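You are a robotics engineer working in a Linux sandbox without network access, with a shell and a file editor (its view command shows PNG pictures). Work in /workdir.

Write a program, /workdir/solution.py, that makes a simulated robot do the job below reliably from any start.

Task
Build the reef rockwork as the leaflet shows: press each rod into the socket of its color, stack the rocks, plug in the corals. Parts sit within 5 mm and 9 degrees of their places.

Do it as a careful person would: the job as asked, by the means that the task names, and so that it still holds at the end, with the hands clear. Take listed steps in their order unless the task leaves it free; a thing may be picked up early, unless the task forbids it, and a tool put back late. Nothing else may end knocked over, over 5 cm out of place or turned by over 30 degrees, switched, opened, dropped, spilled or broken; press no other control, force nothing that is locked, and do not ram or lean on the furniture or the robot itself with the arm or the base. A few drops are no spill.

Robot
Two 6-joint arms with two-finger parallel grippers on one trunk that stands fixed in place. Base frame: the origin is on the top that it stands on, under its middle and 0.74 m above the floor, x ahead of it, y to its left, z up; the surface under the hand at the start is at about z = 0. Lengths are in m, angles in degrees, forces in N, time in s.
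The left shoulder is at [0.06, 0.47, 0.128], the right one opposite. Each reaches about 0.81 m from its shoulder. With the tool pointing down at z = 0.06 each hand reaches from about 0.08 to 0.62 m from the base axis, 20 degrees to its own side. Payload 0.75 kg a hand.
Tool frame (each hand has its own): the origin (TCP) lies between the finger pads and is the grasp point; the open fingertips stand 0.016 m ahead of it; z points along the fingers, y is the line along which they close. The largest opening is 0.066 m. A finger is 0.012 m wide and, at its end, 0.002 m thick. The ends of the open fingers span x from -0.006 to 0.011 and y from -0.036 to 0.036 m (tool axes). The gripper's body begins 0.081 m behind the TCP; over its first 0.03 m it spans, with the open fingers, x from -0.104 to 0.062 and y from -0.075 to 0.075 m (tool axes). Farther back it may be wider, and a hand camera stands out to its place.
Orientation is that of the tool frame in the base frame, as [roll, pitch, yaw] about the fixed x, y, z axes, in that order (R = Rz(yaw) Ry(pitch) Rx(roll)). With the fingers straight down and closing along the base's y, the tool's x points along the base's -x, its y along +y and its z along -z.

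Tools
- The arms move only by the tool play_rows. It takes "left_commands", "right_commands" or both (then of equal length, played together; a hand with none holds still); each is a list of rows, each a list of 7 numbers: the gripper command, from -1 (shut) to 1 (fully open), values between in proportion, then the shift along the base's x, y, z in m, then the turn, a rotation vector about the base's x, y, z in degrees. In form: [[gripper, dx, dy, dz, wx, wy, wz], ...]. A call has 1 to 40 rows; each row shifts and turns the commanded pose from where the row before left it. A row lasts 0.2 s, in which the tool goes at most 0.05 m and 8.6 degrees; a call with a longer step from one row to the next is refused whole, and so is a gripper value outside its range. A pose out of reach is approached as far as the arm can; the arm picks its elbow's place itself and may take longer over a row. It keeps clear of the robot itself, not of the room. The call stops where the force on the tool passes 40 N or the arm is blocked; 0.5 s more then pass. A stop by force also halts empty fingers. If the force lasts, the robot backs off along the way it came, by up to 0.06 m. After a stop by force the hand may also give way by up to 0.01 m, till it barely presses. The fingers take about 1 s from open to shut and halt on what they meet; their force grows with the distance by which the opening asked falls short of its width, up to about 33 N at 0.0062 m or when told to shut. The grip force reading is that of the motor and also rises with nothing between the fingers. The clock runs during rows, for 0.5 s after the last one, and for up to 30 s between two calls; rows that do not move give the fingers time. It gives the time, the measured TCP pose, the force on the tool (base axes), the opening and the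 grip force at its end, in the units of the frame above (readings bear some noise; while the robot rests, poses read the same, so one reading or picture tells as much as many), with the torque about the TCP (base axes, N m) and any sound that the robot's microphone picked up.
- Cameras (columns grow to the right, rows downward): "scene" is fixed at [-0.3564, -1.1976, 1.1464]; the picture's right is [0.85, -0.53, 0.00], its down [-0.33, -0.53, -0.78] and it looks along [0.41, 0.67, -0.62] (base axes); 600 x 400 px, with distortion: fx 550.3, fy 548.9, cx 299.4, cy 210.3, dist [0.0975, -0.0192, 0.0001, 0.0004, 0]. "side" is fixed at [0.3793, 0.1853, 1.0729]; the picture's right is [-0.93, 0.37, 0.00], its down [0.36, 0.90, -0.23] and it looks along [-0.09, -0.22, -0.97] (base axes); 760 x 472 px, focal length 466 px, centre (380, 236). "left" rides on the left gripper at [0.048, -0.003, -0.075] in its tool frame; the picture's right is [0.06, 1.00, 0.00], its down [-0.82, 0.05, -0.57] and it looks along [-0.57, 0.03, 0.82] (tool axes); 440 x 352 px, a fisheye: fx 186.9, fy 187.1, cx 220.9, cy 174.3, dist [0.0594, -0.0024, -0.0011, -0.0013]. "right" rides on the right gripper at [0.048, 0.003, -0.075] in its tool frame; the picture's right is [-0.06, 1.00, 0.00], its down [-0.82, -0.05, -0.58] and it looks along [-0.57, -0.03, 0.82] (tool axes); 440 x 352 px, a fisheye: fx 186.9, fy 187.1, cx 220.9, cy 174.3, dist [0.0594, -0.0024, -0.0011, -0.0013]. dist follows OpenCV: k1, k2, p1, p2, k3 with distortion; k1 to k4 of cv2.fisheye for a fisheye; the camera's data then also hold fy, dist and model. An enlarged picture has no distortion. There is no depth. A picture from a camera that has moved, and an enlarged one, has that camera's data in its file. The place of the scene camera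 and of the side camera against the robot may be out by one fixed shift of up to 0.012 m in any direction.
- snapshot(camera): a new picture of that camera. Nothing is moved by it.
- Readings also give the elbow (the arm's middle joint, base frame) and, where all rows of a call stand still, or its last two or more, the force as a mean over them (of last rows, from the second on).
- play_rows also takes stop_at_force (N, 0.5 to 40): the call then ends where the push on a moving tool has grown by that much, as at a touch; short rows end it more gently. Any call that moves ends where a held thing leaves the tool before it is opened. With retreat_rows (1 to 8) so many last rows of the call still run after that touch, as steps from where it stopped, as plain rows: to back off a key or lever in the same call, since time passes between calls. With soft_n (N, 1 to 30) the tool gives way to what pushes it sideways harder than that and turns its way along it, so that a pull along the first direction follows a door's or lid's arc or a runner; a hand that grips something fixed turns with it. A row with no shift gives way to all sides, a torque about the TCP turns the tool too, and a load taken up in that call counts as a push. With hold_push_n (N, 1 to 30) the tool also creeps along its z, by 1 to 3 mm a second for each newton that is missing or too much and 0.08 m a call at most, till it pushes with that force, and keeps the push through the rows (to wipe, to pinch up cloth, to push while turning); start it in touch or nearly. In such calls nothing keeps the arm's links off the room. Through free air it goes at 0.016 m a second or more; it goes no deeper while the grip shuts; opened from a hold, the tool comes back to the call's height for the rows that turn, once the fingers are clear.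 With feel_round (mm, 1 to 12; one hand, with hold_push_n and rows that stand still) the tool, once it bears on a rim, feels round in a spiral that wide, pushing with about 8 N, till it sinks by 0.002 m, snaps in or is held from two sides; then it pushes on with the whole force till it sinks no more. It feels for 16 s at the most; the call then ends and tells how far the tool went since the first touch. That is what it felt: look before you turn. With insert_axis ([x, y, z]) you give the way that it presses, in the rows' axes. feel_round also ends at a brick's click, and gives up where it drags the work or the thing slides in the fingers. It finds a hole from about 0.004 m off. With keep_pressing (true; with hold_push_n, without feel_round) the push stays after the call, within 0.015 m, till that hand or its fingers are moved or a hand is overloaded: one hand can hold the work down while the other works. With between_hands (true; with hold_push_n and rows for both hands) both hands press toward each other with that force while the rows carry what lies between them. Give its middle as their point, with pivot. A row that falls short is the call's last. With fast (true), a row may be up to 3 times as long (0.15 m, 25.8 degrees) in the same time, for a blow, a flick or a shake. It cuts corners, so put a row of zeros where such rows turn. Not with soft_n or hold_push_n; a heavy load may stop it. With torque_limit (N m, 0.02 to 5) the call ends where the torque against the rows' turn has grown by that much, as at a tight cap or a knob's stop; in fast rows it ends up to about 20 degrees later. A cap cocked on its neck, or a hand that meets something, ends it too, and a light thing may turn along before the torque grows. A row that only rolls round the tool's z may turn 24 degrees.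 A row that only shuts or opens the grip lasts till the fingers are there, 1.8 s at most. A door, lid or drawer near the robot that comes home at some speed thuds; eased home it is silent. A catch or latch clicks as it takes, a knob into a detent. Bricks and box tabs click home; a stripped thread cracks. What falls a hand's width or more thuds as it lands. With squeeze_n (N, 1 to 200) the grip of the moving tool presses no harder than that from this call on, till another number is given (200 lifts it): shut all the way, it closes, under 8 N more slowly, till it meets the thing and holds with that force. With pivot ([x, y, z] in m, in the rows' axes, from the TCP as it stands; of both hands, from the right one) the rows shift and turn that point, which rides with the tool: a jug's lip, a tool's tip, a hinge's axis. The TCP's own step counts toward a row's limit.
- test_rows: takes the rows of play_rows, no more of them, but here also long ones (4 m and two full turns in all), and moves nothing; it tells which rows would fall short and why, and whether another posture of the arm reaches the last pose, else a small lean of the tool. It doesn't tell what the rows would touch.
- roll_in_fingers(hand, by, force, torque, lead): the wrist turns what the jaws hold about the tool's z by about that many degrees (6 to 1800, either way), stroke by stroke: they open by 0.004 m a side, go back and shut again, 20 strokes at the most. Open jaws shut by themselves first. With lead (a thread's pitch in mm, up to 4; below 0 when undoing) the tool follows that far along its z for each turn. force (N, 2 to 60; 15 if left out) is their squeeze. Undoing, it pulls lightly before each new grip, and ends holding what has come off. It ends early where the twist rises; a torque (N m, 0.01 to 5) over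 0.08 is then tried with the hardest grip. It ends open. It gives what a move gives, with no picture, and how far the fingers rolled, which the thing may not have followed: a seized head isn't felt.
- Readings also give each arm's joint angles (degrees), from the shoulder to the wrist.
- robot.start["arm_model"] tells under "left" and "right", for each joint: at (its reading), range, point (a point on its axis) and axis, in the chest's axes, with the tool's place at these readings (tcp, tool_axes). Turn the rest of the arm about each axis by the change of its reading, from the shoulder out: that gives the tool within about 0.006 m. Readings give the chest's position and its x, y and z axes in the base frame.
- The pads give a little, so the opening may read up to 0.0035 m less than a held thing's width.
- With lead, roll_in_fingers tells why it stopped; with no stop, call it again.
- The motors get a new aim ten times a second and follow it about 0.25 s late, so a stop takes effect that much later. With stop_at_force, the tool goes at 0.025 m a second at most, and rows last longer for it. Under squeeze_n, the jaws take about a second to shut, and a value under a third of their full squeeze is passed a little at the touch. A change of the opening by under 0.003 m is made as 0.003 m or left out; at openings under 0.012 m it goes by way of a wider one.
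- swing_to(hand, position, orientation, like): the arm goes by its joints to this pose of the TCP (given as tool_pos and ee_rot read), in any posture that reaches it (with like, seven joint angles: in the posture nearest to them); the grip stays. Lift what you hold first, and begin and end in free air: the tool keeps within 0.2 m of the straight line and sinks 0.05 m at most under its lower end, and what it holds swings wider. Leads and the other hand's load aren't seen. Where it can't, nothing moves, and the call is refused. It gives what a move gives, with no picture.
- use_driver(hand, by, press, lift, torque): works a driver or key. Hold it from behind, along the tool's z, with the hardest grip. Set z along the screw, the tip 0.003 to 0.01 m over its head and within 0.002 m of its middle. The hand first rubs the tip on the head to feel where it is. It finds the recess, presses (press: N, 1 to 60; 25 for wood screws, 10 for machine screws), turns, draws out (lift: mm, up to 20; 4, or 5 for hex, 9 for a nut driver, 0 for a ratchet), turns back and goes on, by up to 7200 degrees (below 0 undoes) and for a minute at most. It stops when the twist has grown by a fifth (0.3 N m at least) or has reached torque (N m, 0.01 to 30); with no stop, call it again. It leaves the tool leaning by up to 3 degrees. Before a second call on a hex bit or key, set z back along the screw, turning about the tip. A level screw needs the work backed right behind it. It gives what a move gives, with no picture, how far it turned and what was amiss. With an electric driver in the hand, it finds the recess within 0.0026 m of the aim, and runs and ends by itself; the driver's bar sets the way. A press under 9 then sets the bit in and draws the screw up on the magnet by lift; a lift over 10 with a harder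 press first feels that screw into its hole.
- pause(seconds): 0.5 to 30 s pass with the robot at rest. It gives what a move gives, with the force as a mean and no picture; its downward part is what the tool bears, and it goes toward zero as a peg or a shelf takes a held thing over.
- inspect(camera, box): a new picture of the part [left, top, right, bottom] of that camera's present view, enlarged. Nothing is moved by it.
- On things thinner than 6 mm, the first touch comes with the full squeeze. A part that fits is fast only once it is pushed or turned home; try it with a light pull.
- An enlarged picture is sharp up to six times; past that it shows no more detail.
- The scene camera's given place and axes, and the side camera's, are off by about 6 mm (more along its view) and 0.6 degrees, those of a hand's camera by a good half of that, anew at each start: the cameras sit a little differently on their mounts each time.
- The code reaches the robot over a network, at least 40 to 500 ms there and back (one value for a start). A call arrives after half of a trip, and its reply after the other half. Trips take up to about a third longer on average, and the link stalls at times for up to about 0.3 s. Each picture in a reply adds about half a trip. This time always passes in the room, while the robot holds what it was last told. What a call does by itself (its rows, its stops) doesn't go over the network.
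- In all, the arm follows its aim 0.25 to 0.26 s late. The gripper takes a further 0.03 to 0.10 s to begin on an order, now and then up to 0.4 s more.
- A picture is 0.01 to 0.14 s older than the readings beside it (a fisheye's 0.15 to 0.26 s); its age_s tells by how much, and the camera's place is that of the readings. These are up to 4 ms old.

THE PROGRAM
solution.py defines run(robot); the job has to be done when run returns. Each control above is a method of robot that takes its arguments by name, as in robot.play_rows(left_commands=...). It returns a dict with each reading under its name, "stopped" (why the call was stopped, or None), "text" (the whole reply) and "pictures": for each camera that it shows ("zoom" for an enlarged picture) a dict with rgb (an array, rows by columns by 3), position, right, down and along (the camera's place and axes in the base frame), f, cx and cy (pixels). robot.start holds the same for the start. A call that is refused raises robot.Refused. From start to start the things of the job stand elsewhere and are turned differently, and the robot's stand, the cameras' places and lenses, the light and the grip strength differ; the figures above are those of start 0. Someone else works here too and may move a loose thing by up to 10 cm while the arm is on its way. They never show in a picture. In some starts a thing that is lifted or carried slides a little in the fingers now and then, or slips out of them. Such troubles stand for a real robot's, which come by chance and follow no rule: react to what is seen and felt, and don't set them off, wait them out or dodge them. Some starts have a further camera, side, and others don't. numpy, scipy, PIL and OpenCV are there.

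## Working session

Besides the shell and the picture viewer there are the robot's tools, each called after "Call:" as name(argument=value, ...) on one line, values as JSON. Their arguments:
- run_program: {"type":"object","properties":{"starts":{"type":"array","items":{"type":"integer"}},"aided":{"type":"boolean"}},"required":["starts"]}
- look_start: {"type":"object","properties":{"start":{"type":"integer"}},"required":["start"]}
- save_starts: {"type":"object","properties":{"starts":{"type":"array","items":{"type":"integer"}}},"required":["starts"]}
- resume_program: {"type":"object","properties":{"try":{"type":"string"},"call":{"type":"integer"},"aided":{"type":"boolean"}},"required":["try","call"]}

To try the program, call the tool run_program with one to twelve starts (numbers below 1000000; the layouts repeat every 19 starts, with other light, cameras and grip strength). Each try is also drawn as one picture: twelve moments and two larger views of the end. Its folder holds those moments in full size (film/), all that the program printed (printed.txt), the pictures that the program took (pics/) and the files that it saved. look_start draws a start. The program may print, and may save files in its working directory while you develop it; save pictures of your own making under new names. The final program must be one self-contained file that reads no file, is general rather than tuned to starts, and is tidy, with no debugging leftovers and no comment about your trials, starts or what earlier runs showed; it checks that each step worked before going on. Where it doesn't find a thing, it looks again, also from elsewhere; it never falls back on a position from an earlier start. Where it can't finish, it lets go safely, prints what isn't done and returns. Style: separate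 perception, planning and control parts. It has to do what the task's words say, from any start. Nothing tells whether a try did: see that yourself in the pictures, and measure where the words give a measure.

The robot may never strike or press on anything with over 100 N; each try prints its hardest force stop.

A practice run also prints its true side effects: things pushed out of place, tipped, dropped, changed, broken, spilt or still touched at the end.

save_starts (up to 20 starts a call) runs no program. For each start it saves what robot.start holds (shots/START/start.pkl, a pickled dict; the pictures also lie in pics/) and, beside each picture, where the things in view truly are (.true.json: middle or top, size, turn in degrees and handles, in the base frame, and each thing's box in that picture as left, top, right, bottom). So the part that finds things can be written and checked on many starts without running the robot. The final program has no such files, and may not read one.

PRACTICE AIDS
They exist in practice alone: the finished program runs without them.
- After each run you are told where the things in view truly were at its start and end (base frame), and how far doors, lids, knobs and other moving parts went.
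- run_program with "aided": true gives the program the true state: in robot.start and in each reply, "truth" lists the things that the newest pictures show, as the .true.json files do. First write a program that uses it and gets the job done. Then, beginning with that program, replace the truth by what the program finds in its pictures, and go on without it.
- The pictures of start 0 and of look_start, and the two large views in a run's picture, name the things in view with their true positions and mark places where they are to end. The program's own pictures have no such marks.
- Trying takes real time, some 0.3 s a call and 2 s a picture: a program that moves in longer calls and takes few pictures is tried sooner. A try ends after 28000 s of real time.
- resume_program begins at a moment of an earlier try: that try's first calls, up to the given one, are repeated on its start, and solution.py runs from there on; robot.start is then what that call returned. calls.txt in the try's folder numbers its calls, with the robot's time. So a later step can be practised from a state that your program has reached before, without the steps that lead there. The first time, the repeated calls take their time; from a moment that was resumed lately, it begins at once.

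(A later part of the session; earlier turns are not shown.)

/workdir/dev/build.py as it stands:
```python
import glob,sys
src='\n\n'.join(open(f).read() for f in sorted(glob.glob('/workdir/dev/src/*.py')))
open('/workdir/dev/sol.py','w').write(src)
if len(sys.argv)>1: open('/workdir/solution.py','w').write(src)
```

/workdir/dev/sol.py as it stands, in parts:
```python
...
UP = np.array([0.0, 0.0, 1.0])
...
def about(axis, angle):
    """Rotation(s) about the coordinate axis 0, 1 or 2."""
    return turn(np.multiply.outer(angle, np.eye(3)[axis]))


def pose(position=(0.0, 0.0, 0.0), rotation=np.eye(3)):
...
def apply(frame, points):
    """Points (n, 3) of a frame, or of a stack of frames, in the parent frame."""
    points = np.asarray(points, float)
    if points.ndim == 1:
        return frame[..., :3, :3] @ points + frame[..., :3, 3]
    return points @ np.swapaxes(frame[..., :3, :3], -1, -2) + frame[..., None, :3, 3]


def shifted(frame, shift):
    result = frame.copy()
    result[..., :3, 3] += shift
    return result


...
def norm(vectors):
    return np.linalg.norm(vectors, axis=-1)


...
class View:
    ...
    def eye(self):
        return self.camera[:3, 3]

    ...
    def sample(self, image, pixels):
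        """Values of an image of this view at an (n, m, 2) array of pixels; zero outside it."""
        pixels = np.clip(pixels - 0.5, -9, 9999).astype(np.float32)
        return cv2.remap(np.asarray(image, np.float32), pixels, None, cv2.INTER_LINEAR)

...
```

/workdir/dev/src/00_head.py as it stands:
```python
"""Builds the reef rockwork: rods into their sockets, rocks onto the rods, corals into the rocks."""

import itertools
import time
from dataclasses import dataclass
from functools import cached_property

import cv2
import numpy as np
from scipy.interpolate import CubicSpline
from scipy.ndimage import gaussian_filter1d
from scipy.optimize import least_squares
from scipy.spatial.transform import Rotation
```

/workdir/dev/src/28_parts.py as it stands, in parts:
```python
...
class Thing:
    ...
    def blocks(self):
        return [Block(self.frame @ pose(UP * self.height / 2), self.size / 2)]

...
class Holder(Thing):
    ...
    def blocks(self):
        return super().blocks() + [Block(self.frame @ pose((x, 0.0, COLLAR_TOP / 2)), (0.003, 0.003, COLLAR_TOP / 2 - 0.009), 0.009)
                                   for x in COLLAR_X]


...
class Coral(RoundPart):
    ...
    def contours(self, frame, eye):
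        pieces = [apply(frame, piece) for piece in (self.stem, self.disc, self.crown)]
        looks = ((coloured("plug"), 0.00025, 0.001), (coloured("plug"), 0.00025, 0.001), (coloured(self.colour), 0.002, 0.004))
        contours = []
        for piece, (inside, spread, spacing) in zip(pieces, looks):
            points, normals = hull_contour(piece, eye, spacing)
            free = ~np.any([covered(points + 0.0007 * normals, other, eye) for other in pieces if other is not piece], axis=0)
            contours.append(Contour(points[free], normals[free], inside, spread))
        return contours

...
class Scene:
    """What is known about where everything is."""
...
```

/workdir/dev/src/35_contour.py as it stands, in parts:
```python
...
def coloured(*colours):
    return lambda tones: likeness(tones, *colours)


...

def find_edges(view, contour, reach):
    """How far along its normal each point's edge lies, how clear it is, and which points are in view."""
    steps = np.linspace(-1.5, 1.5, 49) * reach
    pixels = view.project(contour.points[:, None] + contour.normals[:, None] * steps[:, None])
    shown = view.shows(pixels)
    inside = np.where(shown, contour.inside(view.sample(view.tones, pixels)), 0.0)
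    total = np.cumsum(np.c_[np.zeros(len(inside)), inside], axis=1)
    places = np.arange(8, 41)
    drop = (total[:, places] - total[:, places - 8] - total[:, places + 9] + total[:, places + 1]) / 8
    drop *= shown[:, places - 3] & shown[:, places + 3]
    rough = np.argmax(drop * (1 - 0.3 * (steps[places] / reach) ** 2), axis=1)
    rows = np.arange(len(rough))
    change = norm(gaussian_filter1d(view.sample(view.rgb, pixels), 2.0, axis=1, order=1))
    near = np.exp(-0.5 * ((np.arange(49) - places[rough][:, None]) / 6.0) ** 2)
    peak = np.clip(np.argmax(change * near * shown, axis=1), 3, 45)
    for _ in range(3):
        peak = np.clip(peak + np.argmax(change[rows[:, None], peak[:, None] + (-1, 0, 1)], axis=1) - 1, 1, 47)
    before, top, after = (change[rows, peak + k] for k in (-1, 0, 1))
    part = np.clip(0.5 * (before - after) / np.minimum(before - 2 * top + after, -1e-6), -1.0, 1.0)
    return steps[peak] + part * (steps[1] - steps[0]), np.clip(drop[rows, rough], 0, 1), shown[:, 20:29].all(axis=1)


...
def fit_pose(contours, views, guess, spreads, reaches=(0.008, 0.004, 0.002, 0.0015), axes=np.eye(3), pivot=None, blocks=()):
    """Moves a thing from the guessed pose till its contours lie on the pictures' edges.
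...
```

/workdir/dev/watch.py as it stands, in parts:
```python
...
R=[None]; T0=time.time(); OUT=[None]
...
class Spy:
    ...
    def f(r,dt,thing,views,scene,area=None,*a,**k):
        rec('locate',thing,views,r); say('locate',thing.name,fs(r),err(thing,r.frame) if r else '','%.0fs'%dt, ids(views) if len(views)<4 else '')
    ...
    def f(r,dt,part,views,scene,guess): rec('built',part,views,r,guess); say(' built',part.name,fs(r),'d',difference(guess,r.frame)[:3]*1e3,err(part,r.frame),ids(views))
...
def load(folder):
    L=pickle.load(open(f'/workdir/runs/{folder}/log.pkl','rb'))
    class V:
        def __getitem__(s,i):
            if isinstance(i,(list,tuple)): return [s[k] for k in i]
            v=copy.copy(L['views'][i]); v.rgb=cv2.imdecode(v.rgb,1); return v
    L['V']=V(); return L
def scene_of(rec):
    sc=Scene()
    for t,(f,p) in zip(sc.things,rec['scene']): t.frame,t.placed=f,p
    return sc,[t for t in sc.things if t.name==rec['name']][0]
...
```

View /workdir/dev/m.png

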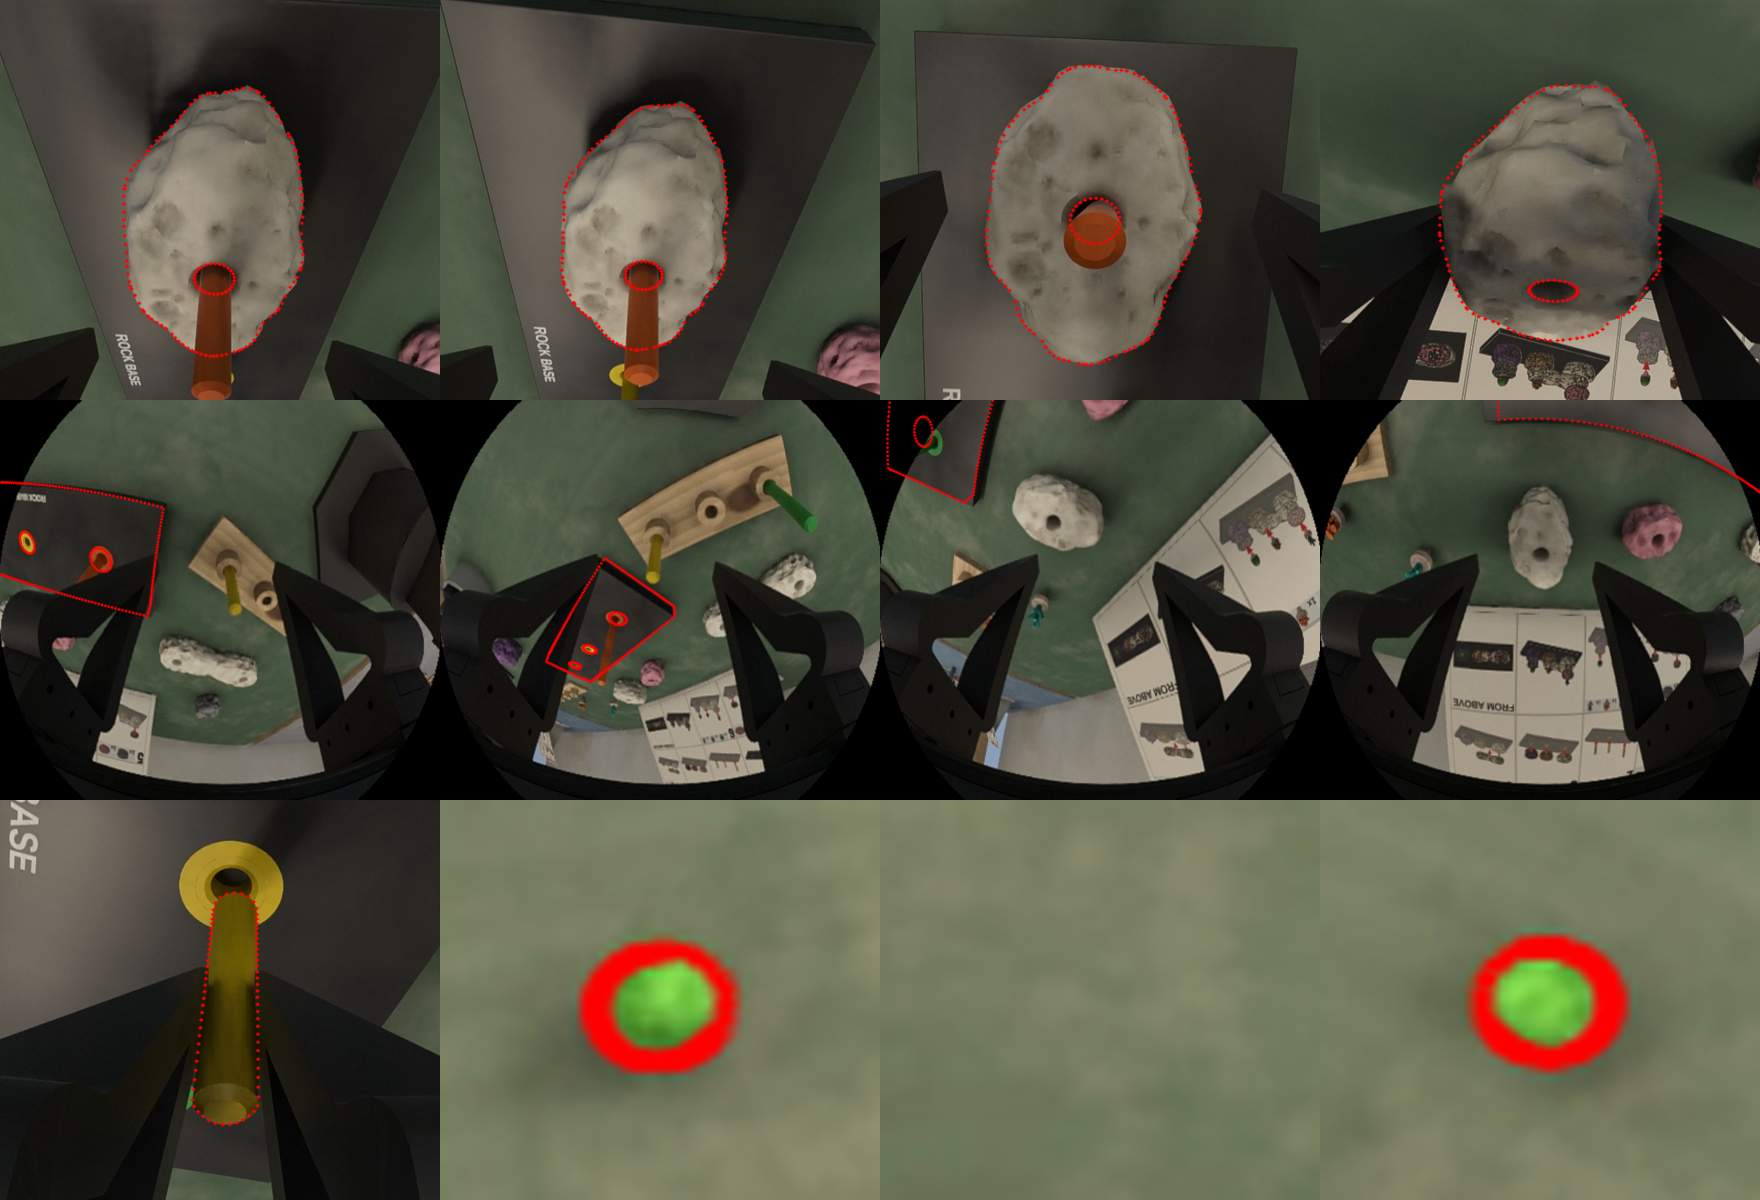

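```bash
cd /workdir/dev; cat > t.py <<'E'
from watch import *
L=pickle.load(open('/workdir/runs/016_start334/log.pkl','rb'))
for n,kw,o in L['calls']:
    if 'heard' in o['text']: print(n,{k:v for k,v in o.items() if not k.startswith(('left','right','text','chest'))},o['left_ft_force'],o['right_ft_force'])
L=load('021_start334')
prev=None
for n,kw,o in L['calls']:
    if 182<=n<=192 or 227<=n<=237: 
        r=np.array(kw['left_commands']); print(n,len(r),o['time_s'],np.array(o['left_tool_pos'])*1e3,np.round(o['left_joint angles'],1).tolist(),r[:,1:4].sum(0)*1e3)
t=0
for n,kw,o in L['calls']:
    if 254<=n<=297: print(n,len(list(kw.values())[0]),round(o['time_s']-t,1),end=' | ')
    t=o['time_s']
E
python3 t.py; grep -a "coral" -A5 ../runs/016_start334/printed.txt | sed "s/\['stops so far: 1, the hardest at 42 N'\]//g" | cut -c1-300 | tail -14
```

```text
182 5 456.1 [237.1  68.3  89.5] [66.6, 11.9, 0.0, 102.8, -1.1, 51.9, -5.8] [ -14.2   -0.8 -101.5]
184 2 458.6 [237.1  66.6  81. ] [66.7, 12.8, 0.0, 103.3, -1.2, 50.5, -5.6] [ 0.3 -1.5 -9.3]
185 6 460.9 [237.5  68.3  80.2] [66.4, 12.6, 0.0, 103.8, -0.9, 50.0, -6.4] [ 0.   0.3 -0.2]
186 6 463.1 [238.1  67.4  81.4] [66.5, 12.8, 0.0, 103.2, -1.1, 50.7, -5.8] [-0.2 -0.6  0.2]
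187 6 465.4 [236.3  66.5  81.5] [66.7, 12.9, 0.0, 103.0, -0.9, 50.9, -6.1] [-0.5 -0.  -0.6]
188 6 467.6 [236.1  66.7  79.6] [66.7, 13.1, 0.0, 103.2, -0.8, 50.6, -5.9] [ 0.4  0.4 -0.5]
189 6 469.9 [239.1  68.2  81.2] [66.3, 12.8, 0.0, 103.3, -1.0, 50.6, -6.2] [0.4 0.3 0.3]
190 6 472.1 [237.   66.6  81.9] [66.7, 12.8, 0.0, 103.1, -1.0, 50.8, -5.8] [-0.7 -0.3 -0.3]
191 2 473.5 [236.4  66.9  78.6] [66.7, 13.0, 0.0, 103.5, -0.9, 50.3, -5.8] [ 0.   0.2 -3.1]
192 2 474.8 [236.6  66.2  74.7] [66.7, 13.5, 0.0, 103.7, -0.9, 49.6, -5.8] [-0.  -0.  -3.3]
227 5 550.8 [244.7 -18.6 110.6] [69.6, 25.4, 0.0, 77.9, -1.0, 62.9, -4.6] [ -8.6 -35.3 -91.1]
229 2 553.4 [245.  -21.1  98.4] [69.7, 26.4, 0.0, 78.8, -1.0, 60.8, -4.7] [  0.5   0.8 -16.6]
230 6 555.6 [248.8 -20.3  99.2] [69.3, 26.7, 0.0, 78.0, -0.9, 61.6, -5.0] [1.  0.1 0.2]
231 6 557.8 [246.1 -21.8  98.9] [69.7, 26.6, 0.0, 78.2, -1.2, 61.3, -4.5] [-0.9 -0.3 -0.2]
232 6 560.1 [248.6 -20.4  98.9] [69.4, 26.6, 0.0, 78.2, -1.2, 61.4, -5.2] [ 0.9  0.6 -0. ]
233 6 562.4 [247.7 -20.1  98.5] [69.4, 26.4, 0.0, 78.7, -1.1, 60.9, -4.9] [-0.5 -0.2 -0. ]
234 6 564.6 [248.2 -20.3  98.1] [69.3, 26.6, 0.0, 78.4, -1.0, 61.2, -5.0] [-0.  -0.3  0.2]
235 6 566.8 [247.9 -22.3  99.3] [69.5, 26.8, 0.0, 77.9, -1.2, 61.4, -4.5] [-0.2 -0.2  0.3]
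236 2 568.5 [246.6 -21.3  93.6] [69.5, 26.8, 0.0, 78.9, -1.1, 60.3, -5.0] [-0.1  0.5 -3.8]
237 2 569.9 [246.6 -22.   90.7] [69.6, 27.1, 0.0, 79.0, -1.0, 59.9, -5.0] [-0.  -0.1 -5.7]
255 4 3.8 | 256 16 4.7 | 258 10 4.3 | 260 3 3.9 | 262 2 2.8 | 263 6 2.2 | 264 6 2.2 | 265 2 1.5 | 266 6 2.4 | 267 6 2.3 | 269 19 7.3 | 271 6 3.4 | 273 4 3.2 | 275 2 2.7 | 276 6 2.1 | 277 6 2.3 | 278 2 1.5 | 279 2 1.4 | 280 2 1.4 | 281 3 1.5 | 282 3 1.7 | 283 3 1.6 | 284 3 1.6 | 285 3 1.7 | 286 3 1.6 | 287 2 1.4 | 288 2 1.5 | 289 2 1.4 | 290 2 1.4 | 291 2 1.5 | 292 3 1.7 | 293 2 1.6 | 294 6 2.2 | 296 3 3.7 | teal staghorn coral left 5 3.6 call 393
 pre [0.45 5.29] 0.78 gap 0.0244 inhand [2.29 3.53 0.43] [-0.    0.18 -0.01] 0.46
 hover truth-est [ 0.83 -3.66 -0.76] 0 61
   0:2(-0.8 -0.5 11.9) 0:4(-0.3 -0.6 9.2) 0:6(0.5 -2.0 9.0) .. 4:10(0.6 -0.3 7.1) 8:12(0.9 0.0 6.0) 8:14(0.8 -0.2 5.7) 12:15(1.4 0.8 3.1) 12:19(1.3 0.2 3.0) 16:22(1.0 0.1 2.9) 20:25(1.1 0.5 2.7)
   end [3.22 0.78 4.5 ] 4 62.0
orange polyp coral left 0 -inf call 427
green brain coral right 1 4.7 call 427
 pre [1.36 3.06] 0.43 gap 0.0241 inhand [-0.94  3.95  0.03] [-0.03 -0.01 -0.29] 0.5
 hover truth-est [ 1.5  -1.78 -0.49] 3 -15
   0:-0(-0.7 -0.1 11.0) 0:0(-0.4 0.3 8.2) 0:1(-0.8 0.7 7.9) .. 8:8(-1.0 0.3 7.2) 12:6(-1.1 0.2 7.2) 16:10(-1.2 0.1 5.5) 16:11(-1.1 0.1 3.8) 16:10(-1.4 -0.6 0.9) 16:14(-1.4 -0.4 0.0) 20:18(-1.3 -0.3 0.0)
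   end [-0.2 -1.6 -0.5] 2 -15.0
```

```bash
cd /workdir/dev; cat > t.py <<'E'
from watch import *
L=pickle.load(open('/workdir/runs/016_start334/log.pkl','rb'))
print(len(L['calls']), set(k for n,kw,o in L['calls'] for k in o))
for n,kw,o in L['calls']:
    if 78<=n<=100: print(n,o['left_tool_pos'],o['left_ft_force'],o['left_finger_gap'],o.get('heard'))
L=load('021_start334')
for n,kw,o in L['calls']:
    if 144<=n<=157: print(n,o['left_tool_pos'],o['left_ft_force'],o['left_finger_gap'],o.get('heard'))
print(set(k for n,kw,o in L['calls'] for k in o))
E
python3 t.py; grep -c snap ../runs/016_start334/calls.txt ../runs/021_start334/calls.txt; sed -n '148,152p' ../runs/021_start334/calls.txt | cut -c1-250
```

```text
0 set()
144 [0.2229, 0.178, 0.1101] [-0.6, -0.3, 0.8] 0.0084 None
145 [0.2236, 0.1771, 0.1087] [-1.2, 1.0, 6.9] 0.0084 None
146 [0.2236, 0.1763, 0.1085] [-0.6, 1.3, 8.3] 0.0084 None
147 [0.2223, 0.18, 0.1013] [1.6, -1.5, 1.4] 0.0084 None
148 [0.2234, 0.1778, 0.0995] [0.2, -0.3, 7.5] 0.0084 None
149 [0.2236, 0.1775, 0.0995] [-0.4, 0.4, 7.8] 0.0084 None
150 [0.224, 0.1775, 0.0985] [-1.2, 2.6, 12.0] 0.0084 snap
151 [0.2239, 0.1775, 0.0984] [-1.5, 4.1, 14.7] 0.0084 None
152 [0.2238, 0.1773, 0.0984] [-0.5, 2.4, 16.9] 0.0084 None
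153 [0.2238, 0.1776, 0.0982] [0.2, 1.5, 22.2] 0.0084 None
154 [0.2235, 0.1782, 0.0975] [-0.6, 1.7, 21.6] 0.0084 None
155 [0.2232, 0.1783, 0.0959] [1.8, -1.8, 22.8] 0.0084 None
156 [0.2229, 0.1785, 0.0943] [1.1, -0.5, 23.2] 0.0084 None
157 [0.2234, 0.1789, 0.0942] [3.4, -3.6, -1.4] 0.0084 None
{'left_tool_pos', 'left_gripper_force', 'left_mean force', 'left_finger_gap', "left joints allow a turn about the tool's z of", 'left_elbow', 'right_joint angles', 'right_elbow', 'left_joint angles', 'right_finger_gap', 'right_tool_pos', 'right_gripper_force', 'left_ee_rot', 'left_ft_force', "right joints allow a turn about the tool's z of", 'right_mean force', 'time_s', 'text', 'right_ee_rot', 'right_ft_force', 'chest position', 'left_wrist_torque', 'heard', 'stopped', 'right_wrist_torque', 'chest axes'}
../runs/016_start334/calls.txt:32
../runs/021_start334/calls.txt:76
148 383.7 s play_rows
149 385.1 s play_rows
150 386.6 s play_rows
151 388.0 s play_rows
152 389.5 s play_rows
```

```bash
cd /workdir/dev/src; python3 - <<'E'
def sub(f,a,b,n=1):
    s=open(f).read(); assert a in s,(f,a); open(f,'w').write(s.replace(a,b) if n==0 else s.replace(a,b,n))
sub('35_contour.py','''    inside = np.where(shown, contour.inside(view.sample(view.tones, pixels)), 0.0)
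    total = np.cumsum(np.c_[np.zeros(len(inside)), inside], axis=1)
    places = np.arange(8, 41)
    drop = (total[:, places] - total[:, places - 8] - total[:, places + 9] + total[:, places + 1]) / 8
    drop *= shown[:, places - 3] & shown[:, places + 3]
''','''    tones = view.sample(view.tones, pixels)
    means = uniform_filter1d(np.dstack([np.where(shown, contour.inside(tones), 0.0), tones]), 7, axis=1)
    places = np.arange(8, 41)
    inner, outer = means[:, places - 5], means[:, places + 5]
    # An edge is where the thing's colour ends or, before a background of a like colour, where the tone jumps.
    jump = np.clip(norm((inner - outer)[..., 1:] / (0.07, 0.07, 0.25)) - 0.6, 0.0, 1.0)
    drop = inner[..., 0] - outer[..., 0] * (1 - JUMP * jump * (shown[:, places - 8] & shown[:, places + 8]))
    drop *= shown[:, places - 3] & shown[:, places + 3]
''')
sub('35_contour.py','def find_edges','JUMP = 0.6\n\n\ndef find_edges')
sub('00_head.py','import gaussian_filter1d','import gaussian_filter1d, uniform_filter1d')
sub('28_parts.py','''        looks = ((coloured("plug"), 0.00025, 0.001), (coloured("plug"), 0.00025, 0.001), (coloured(self.colour), 0.002, 0.004))''','''        looks = ((coloured("plug"), 0.00025, 0.001), (coloured("plug", self.colour), 0.00025, 0.001),
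                 (coloured(self.colour), 0.002, 0.004))''')
E
cd ..; python3 build.py; cat > t.py <<'E'
from watch import *
L=load('021_start334')
seen=set()
for r in L['fits']:
    if r['kind'] not in ('built','close','held','track') or r['fit'].seen<.4 or r['name'] in ('plate','holder'): continue
    key=(r['kind'],r['name'],r['scene'][[t.name for t in Scene().things].index(r['name'])][1])
    if key in seen: continue
    seen.add(key); sc,th=scene_of(r); V=L['V'][r['views']]; R[0]=type('x',(),{'truth':r['truth']}); o=''
    for J in (0,.6,.9):
        sol.JUMP=J; res=[]
        g=r['fit'].frame; mid=UP*th.height/2
        for var in [np.eye(3)]+([about(2,np.pi),about(0,np.pi),about(1,np.pi)] if isinstance(th,Rock) else []):
            gg=shifted(g@pose(mid,var)@pose(-mid),(.002,-.002,0))
            res.append(fit_pose(th.contours,V,gg,(.004,.004,.003,.02,.02,.1),pivot=apply(g,mid),blocks=sc.blocks([th,*th.supports]) if r['kind']!='held' else ()))
        o+=' | '+' '.join('%.2f'%f.agreement for f in res)+' z%.1f'%((apply(res[0].frame,mid)-r['truth'][th.name]['centre'])[2]*1e3)
    print(r['kind'],r['name'][:8],key[2],o)
E
python3 t.py
```

```text
track orange r False  | 0.91 z0.4 | 0.97 z0.4 | 0.99 z0.4
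track long arc False  | 0.88 0.91 0.44 0.44 z-1.9 | 0.89 0.92 0.49 0.47 z-1.9 | 0.89 0.92 0.49 0.49 z-1.9
track green ro False  | 0.99 z0.1 | 0.99 z0.1 | 0.99 z0.1
track yellow r False  | 0.91 z-0.0 | 0.91 z-0.1 | 0.97 z-0.1
close orange r False  | 0.94 z0.8 | 0.96 z0.8 | 1.00 z0.9
held orange r False  | 1.00 z-0.2 | 1.00 z-0.2 | 1.00 z-0.3
built orange r True  | 0.71 z1.0 | 0.90 z1.0 | 0.90 z1.0
close yellow r False  | 0.93 z0.7 | 0.96 z0.7 | 1.00 z0.7
built yellow r True  | 0.67 z-0.3 | 0.88 z-0.1 | 0.90 z-0.1
close green ro False  | 1.00 z0.4 | 1.00 z0.4 | 1.00 z0.3
held green ro False  | 1.00 z-1.7 | 1.00 z-1.8 | 1.00 z-1.8
built green ro True  | 0.64 z-0.3 | 0.89 z0.0 | 0.90 z-0.0
track white ro False  | 0.92 0.60 0.39 0.48 z-3.9 | 0.93 0.62 0.41 0.49 z-3.8 | 0.92 0.60 0.42 0.50 z-3.9
track pink roc False  | 0.96 0.53 0.55 0.67 z-2.6 | 0.98 0.56 0.59 0.72 z-2.5 | 0.96 0.58 0.61 0.76 z-2.6
track teal sta False  | 0.54 z2.8 | 0.59 z2.9 | 0.65 z3.2
close white ro False  | 0.89 0.50 0.46 0.49 z-3.5 | 0.91 0.52 0.53 0.50 z-3.6 | 0.91 0.51 0.53 0.51 z-3.6
held white ro False  | 0.67 0.51 0.40 0.56 z-2.5 | 0.80 0.57 0.57 0.62 z-2.7 | 0.80 0.59 0.64 0.65 z-2.8
built white ro True  | 0.52 0.32 0.24 0.25 z-1.8 | 0.79 0.49 0.53 0.47 z-1.8 | 0.81 0.53 0.54 0.50 z-1.9
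track white ro True  | 0.52 0.33 0.24 0.22 z-1.9 | 0.80 0.49 0.42 0.49 z-2.0 | 0.80 0.49 0.45 0.51 z-2.0
close white ro True  | 0.59 0.33 0.30 0.34 z-2.0 | 0.89 0.48 0.47 0.52 z-1.8 | 0.91 0.53 0.49 0.58 z-1.9
track beige ro False  | 0.96 0.68 0.46 0.49 z-1.8 | 0.97 0.72 0.53 0.51 z-1.8 | 0.96 0.70 0.58 0.56 z-1.8
close beige ro False  | 0.00 0.00 0.00 0.00 z-1.8 | 0.00 0.00 0.00 0.00 z-1.8 | 0.00 0.00 0.00 0.00 z-1.8
track purple r False  | 0.93 0.72 0.66 0.63 z-1.2 | 0.93 0.75 0.70 0.64 z-1.7 | 0.92 0.79 0.75 0.68 z-2.0
```

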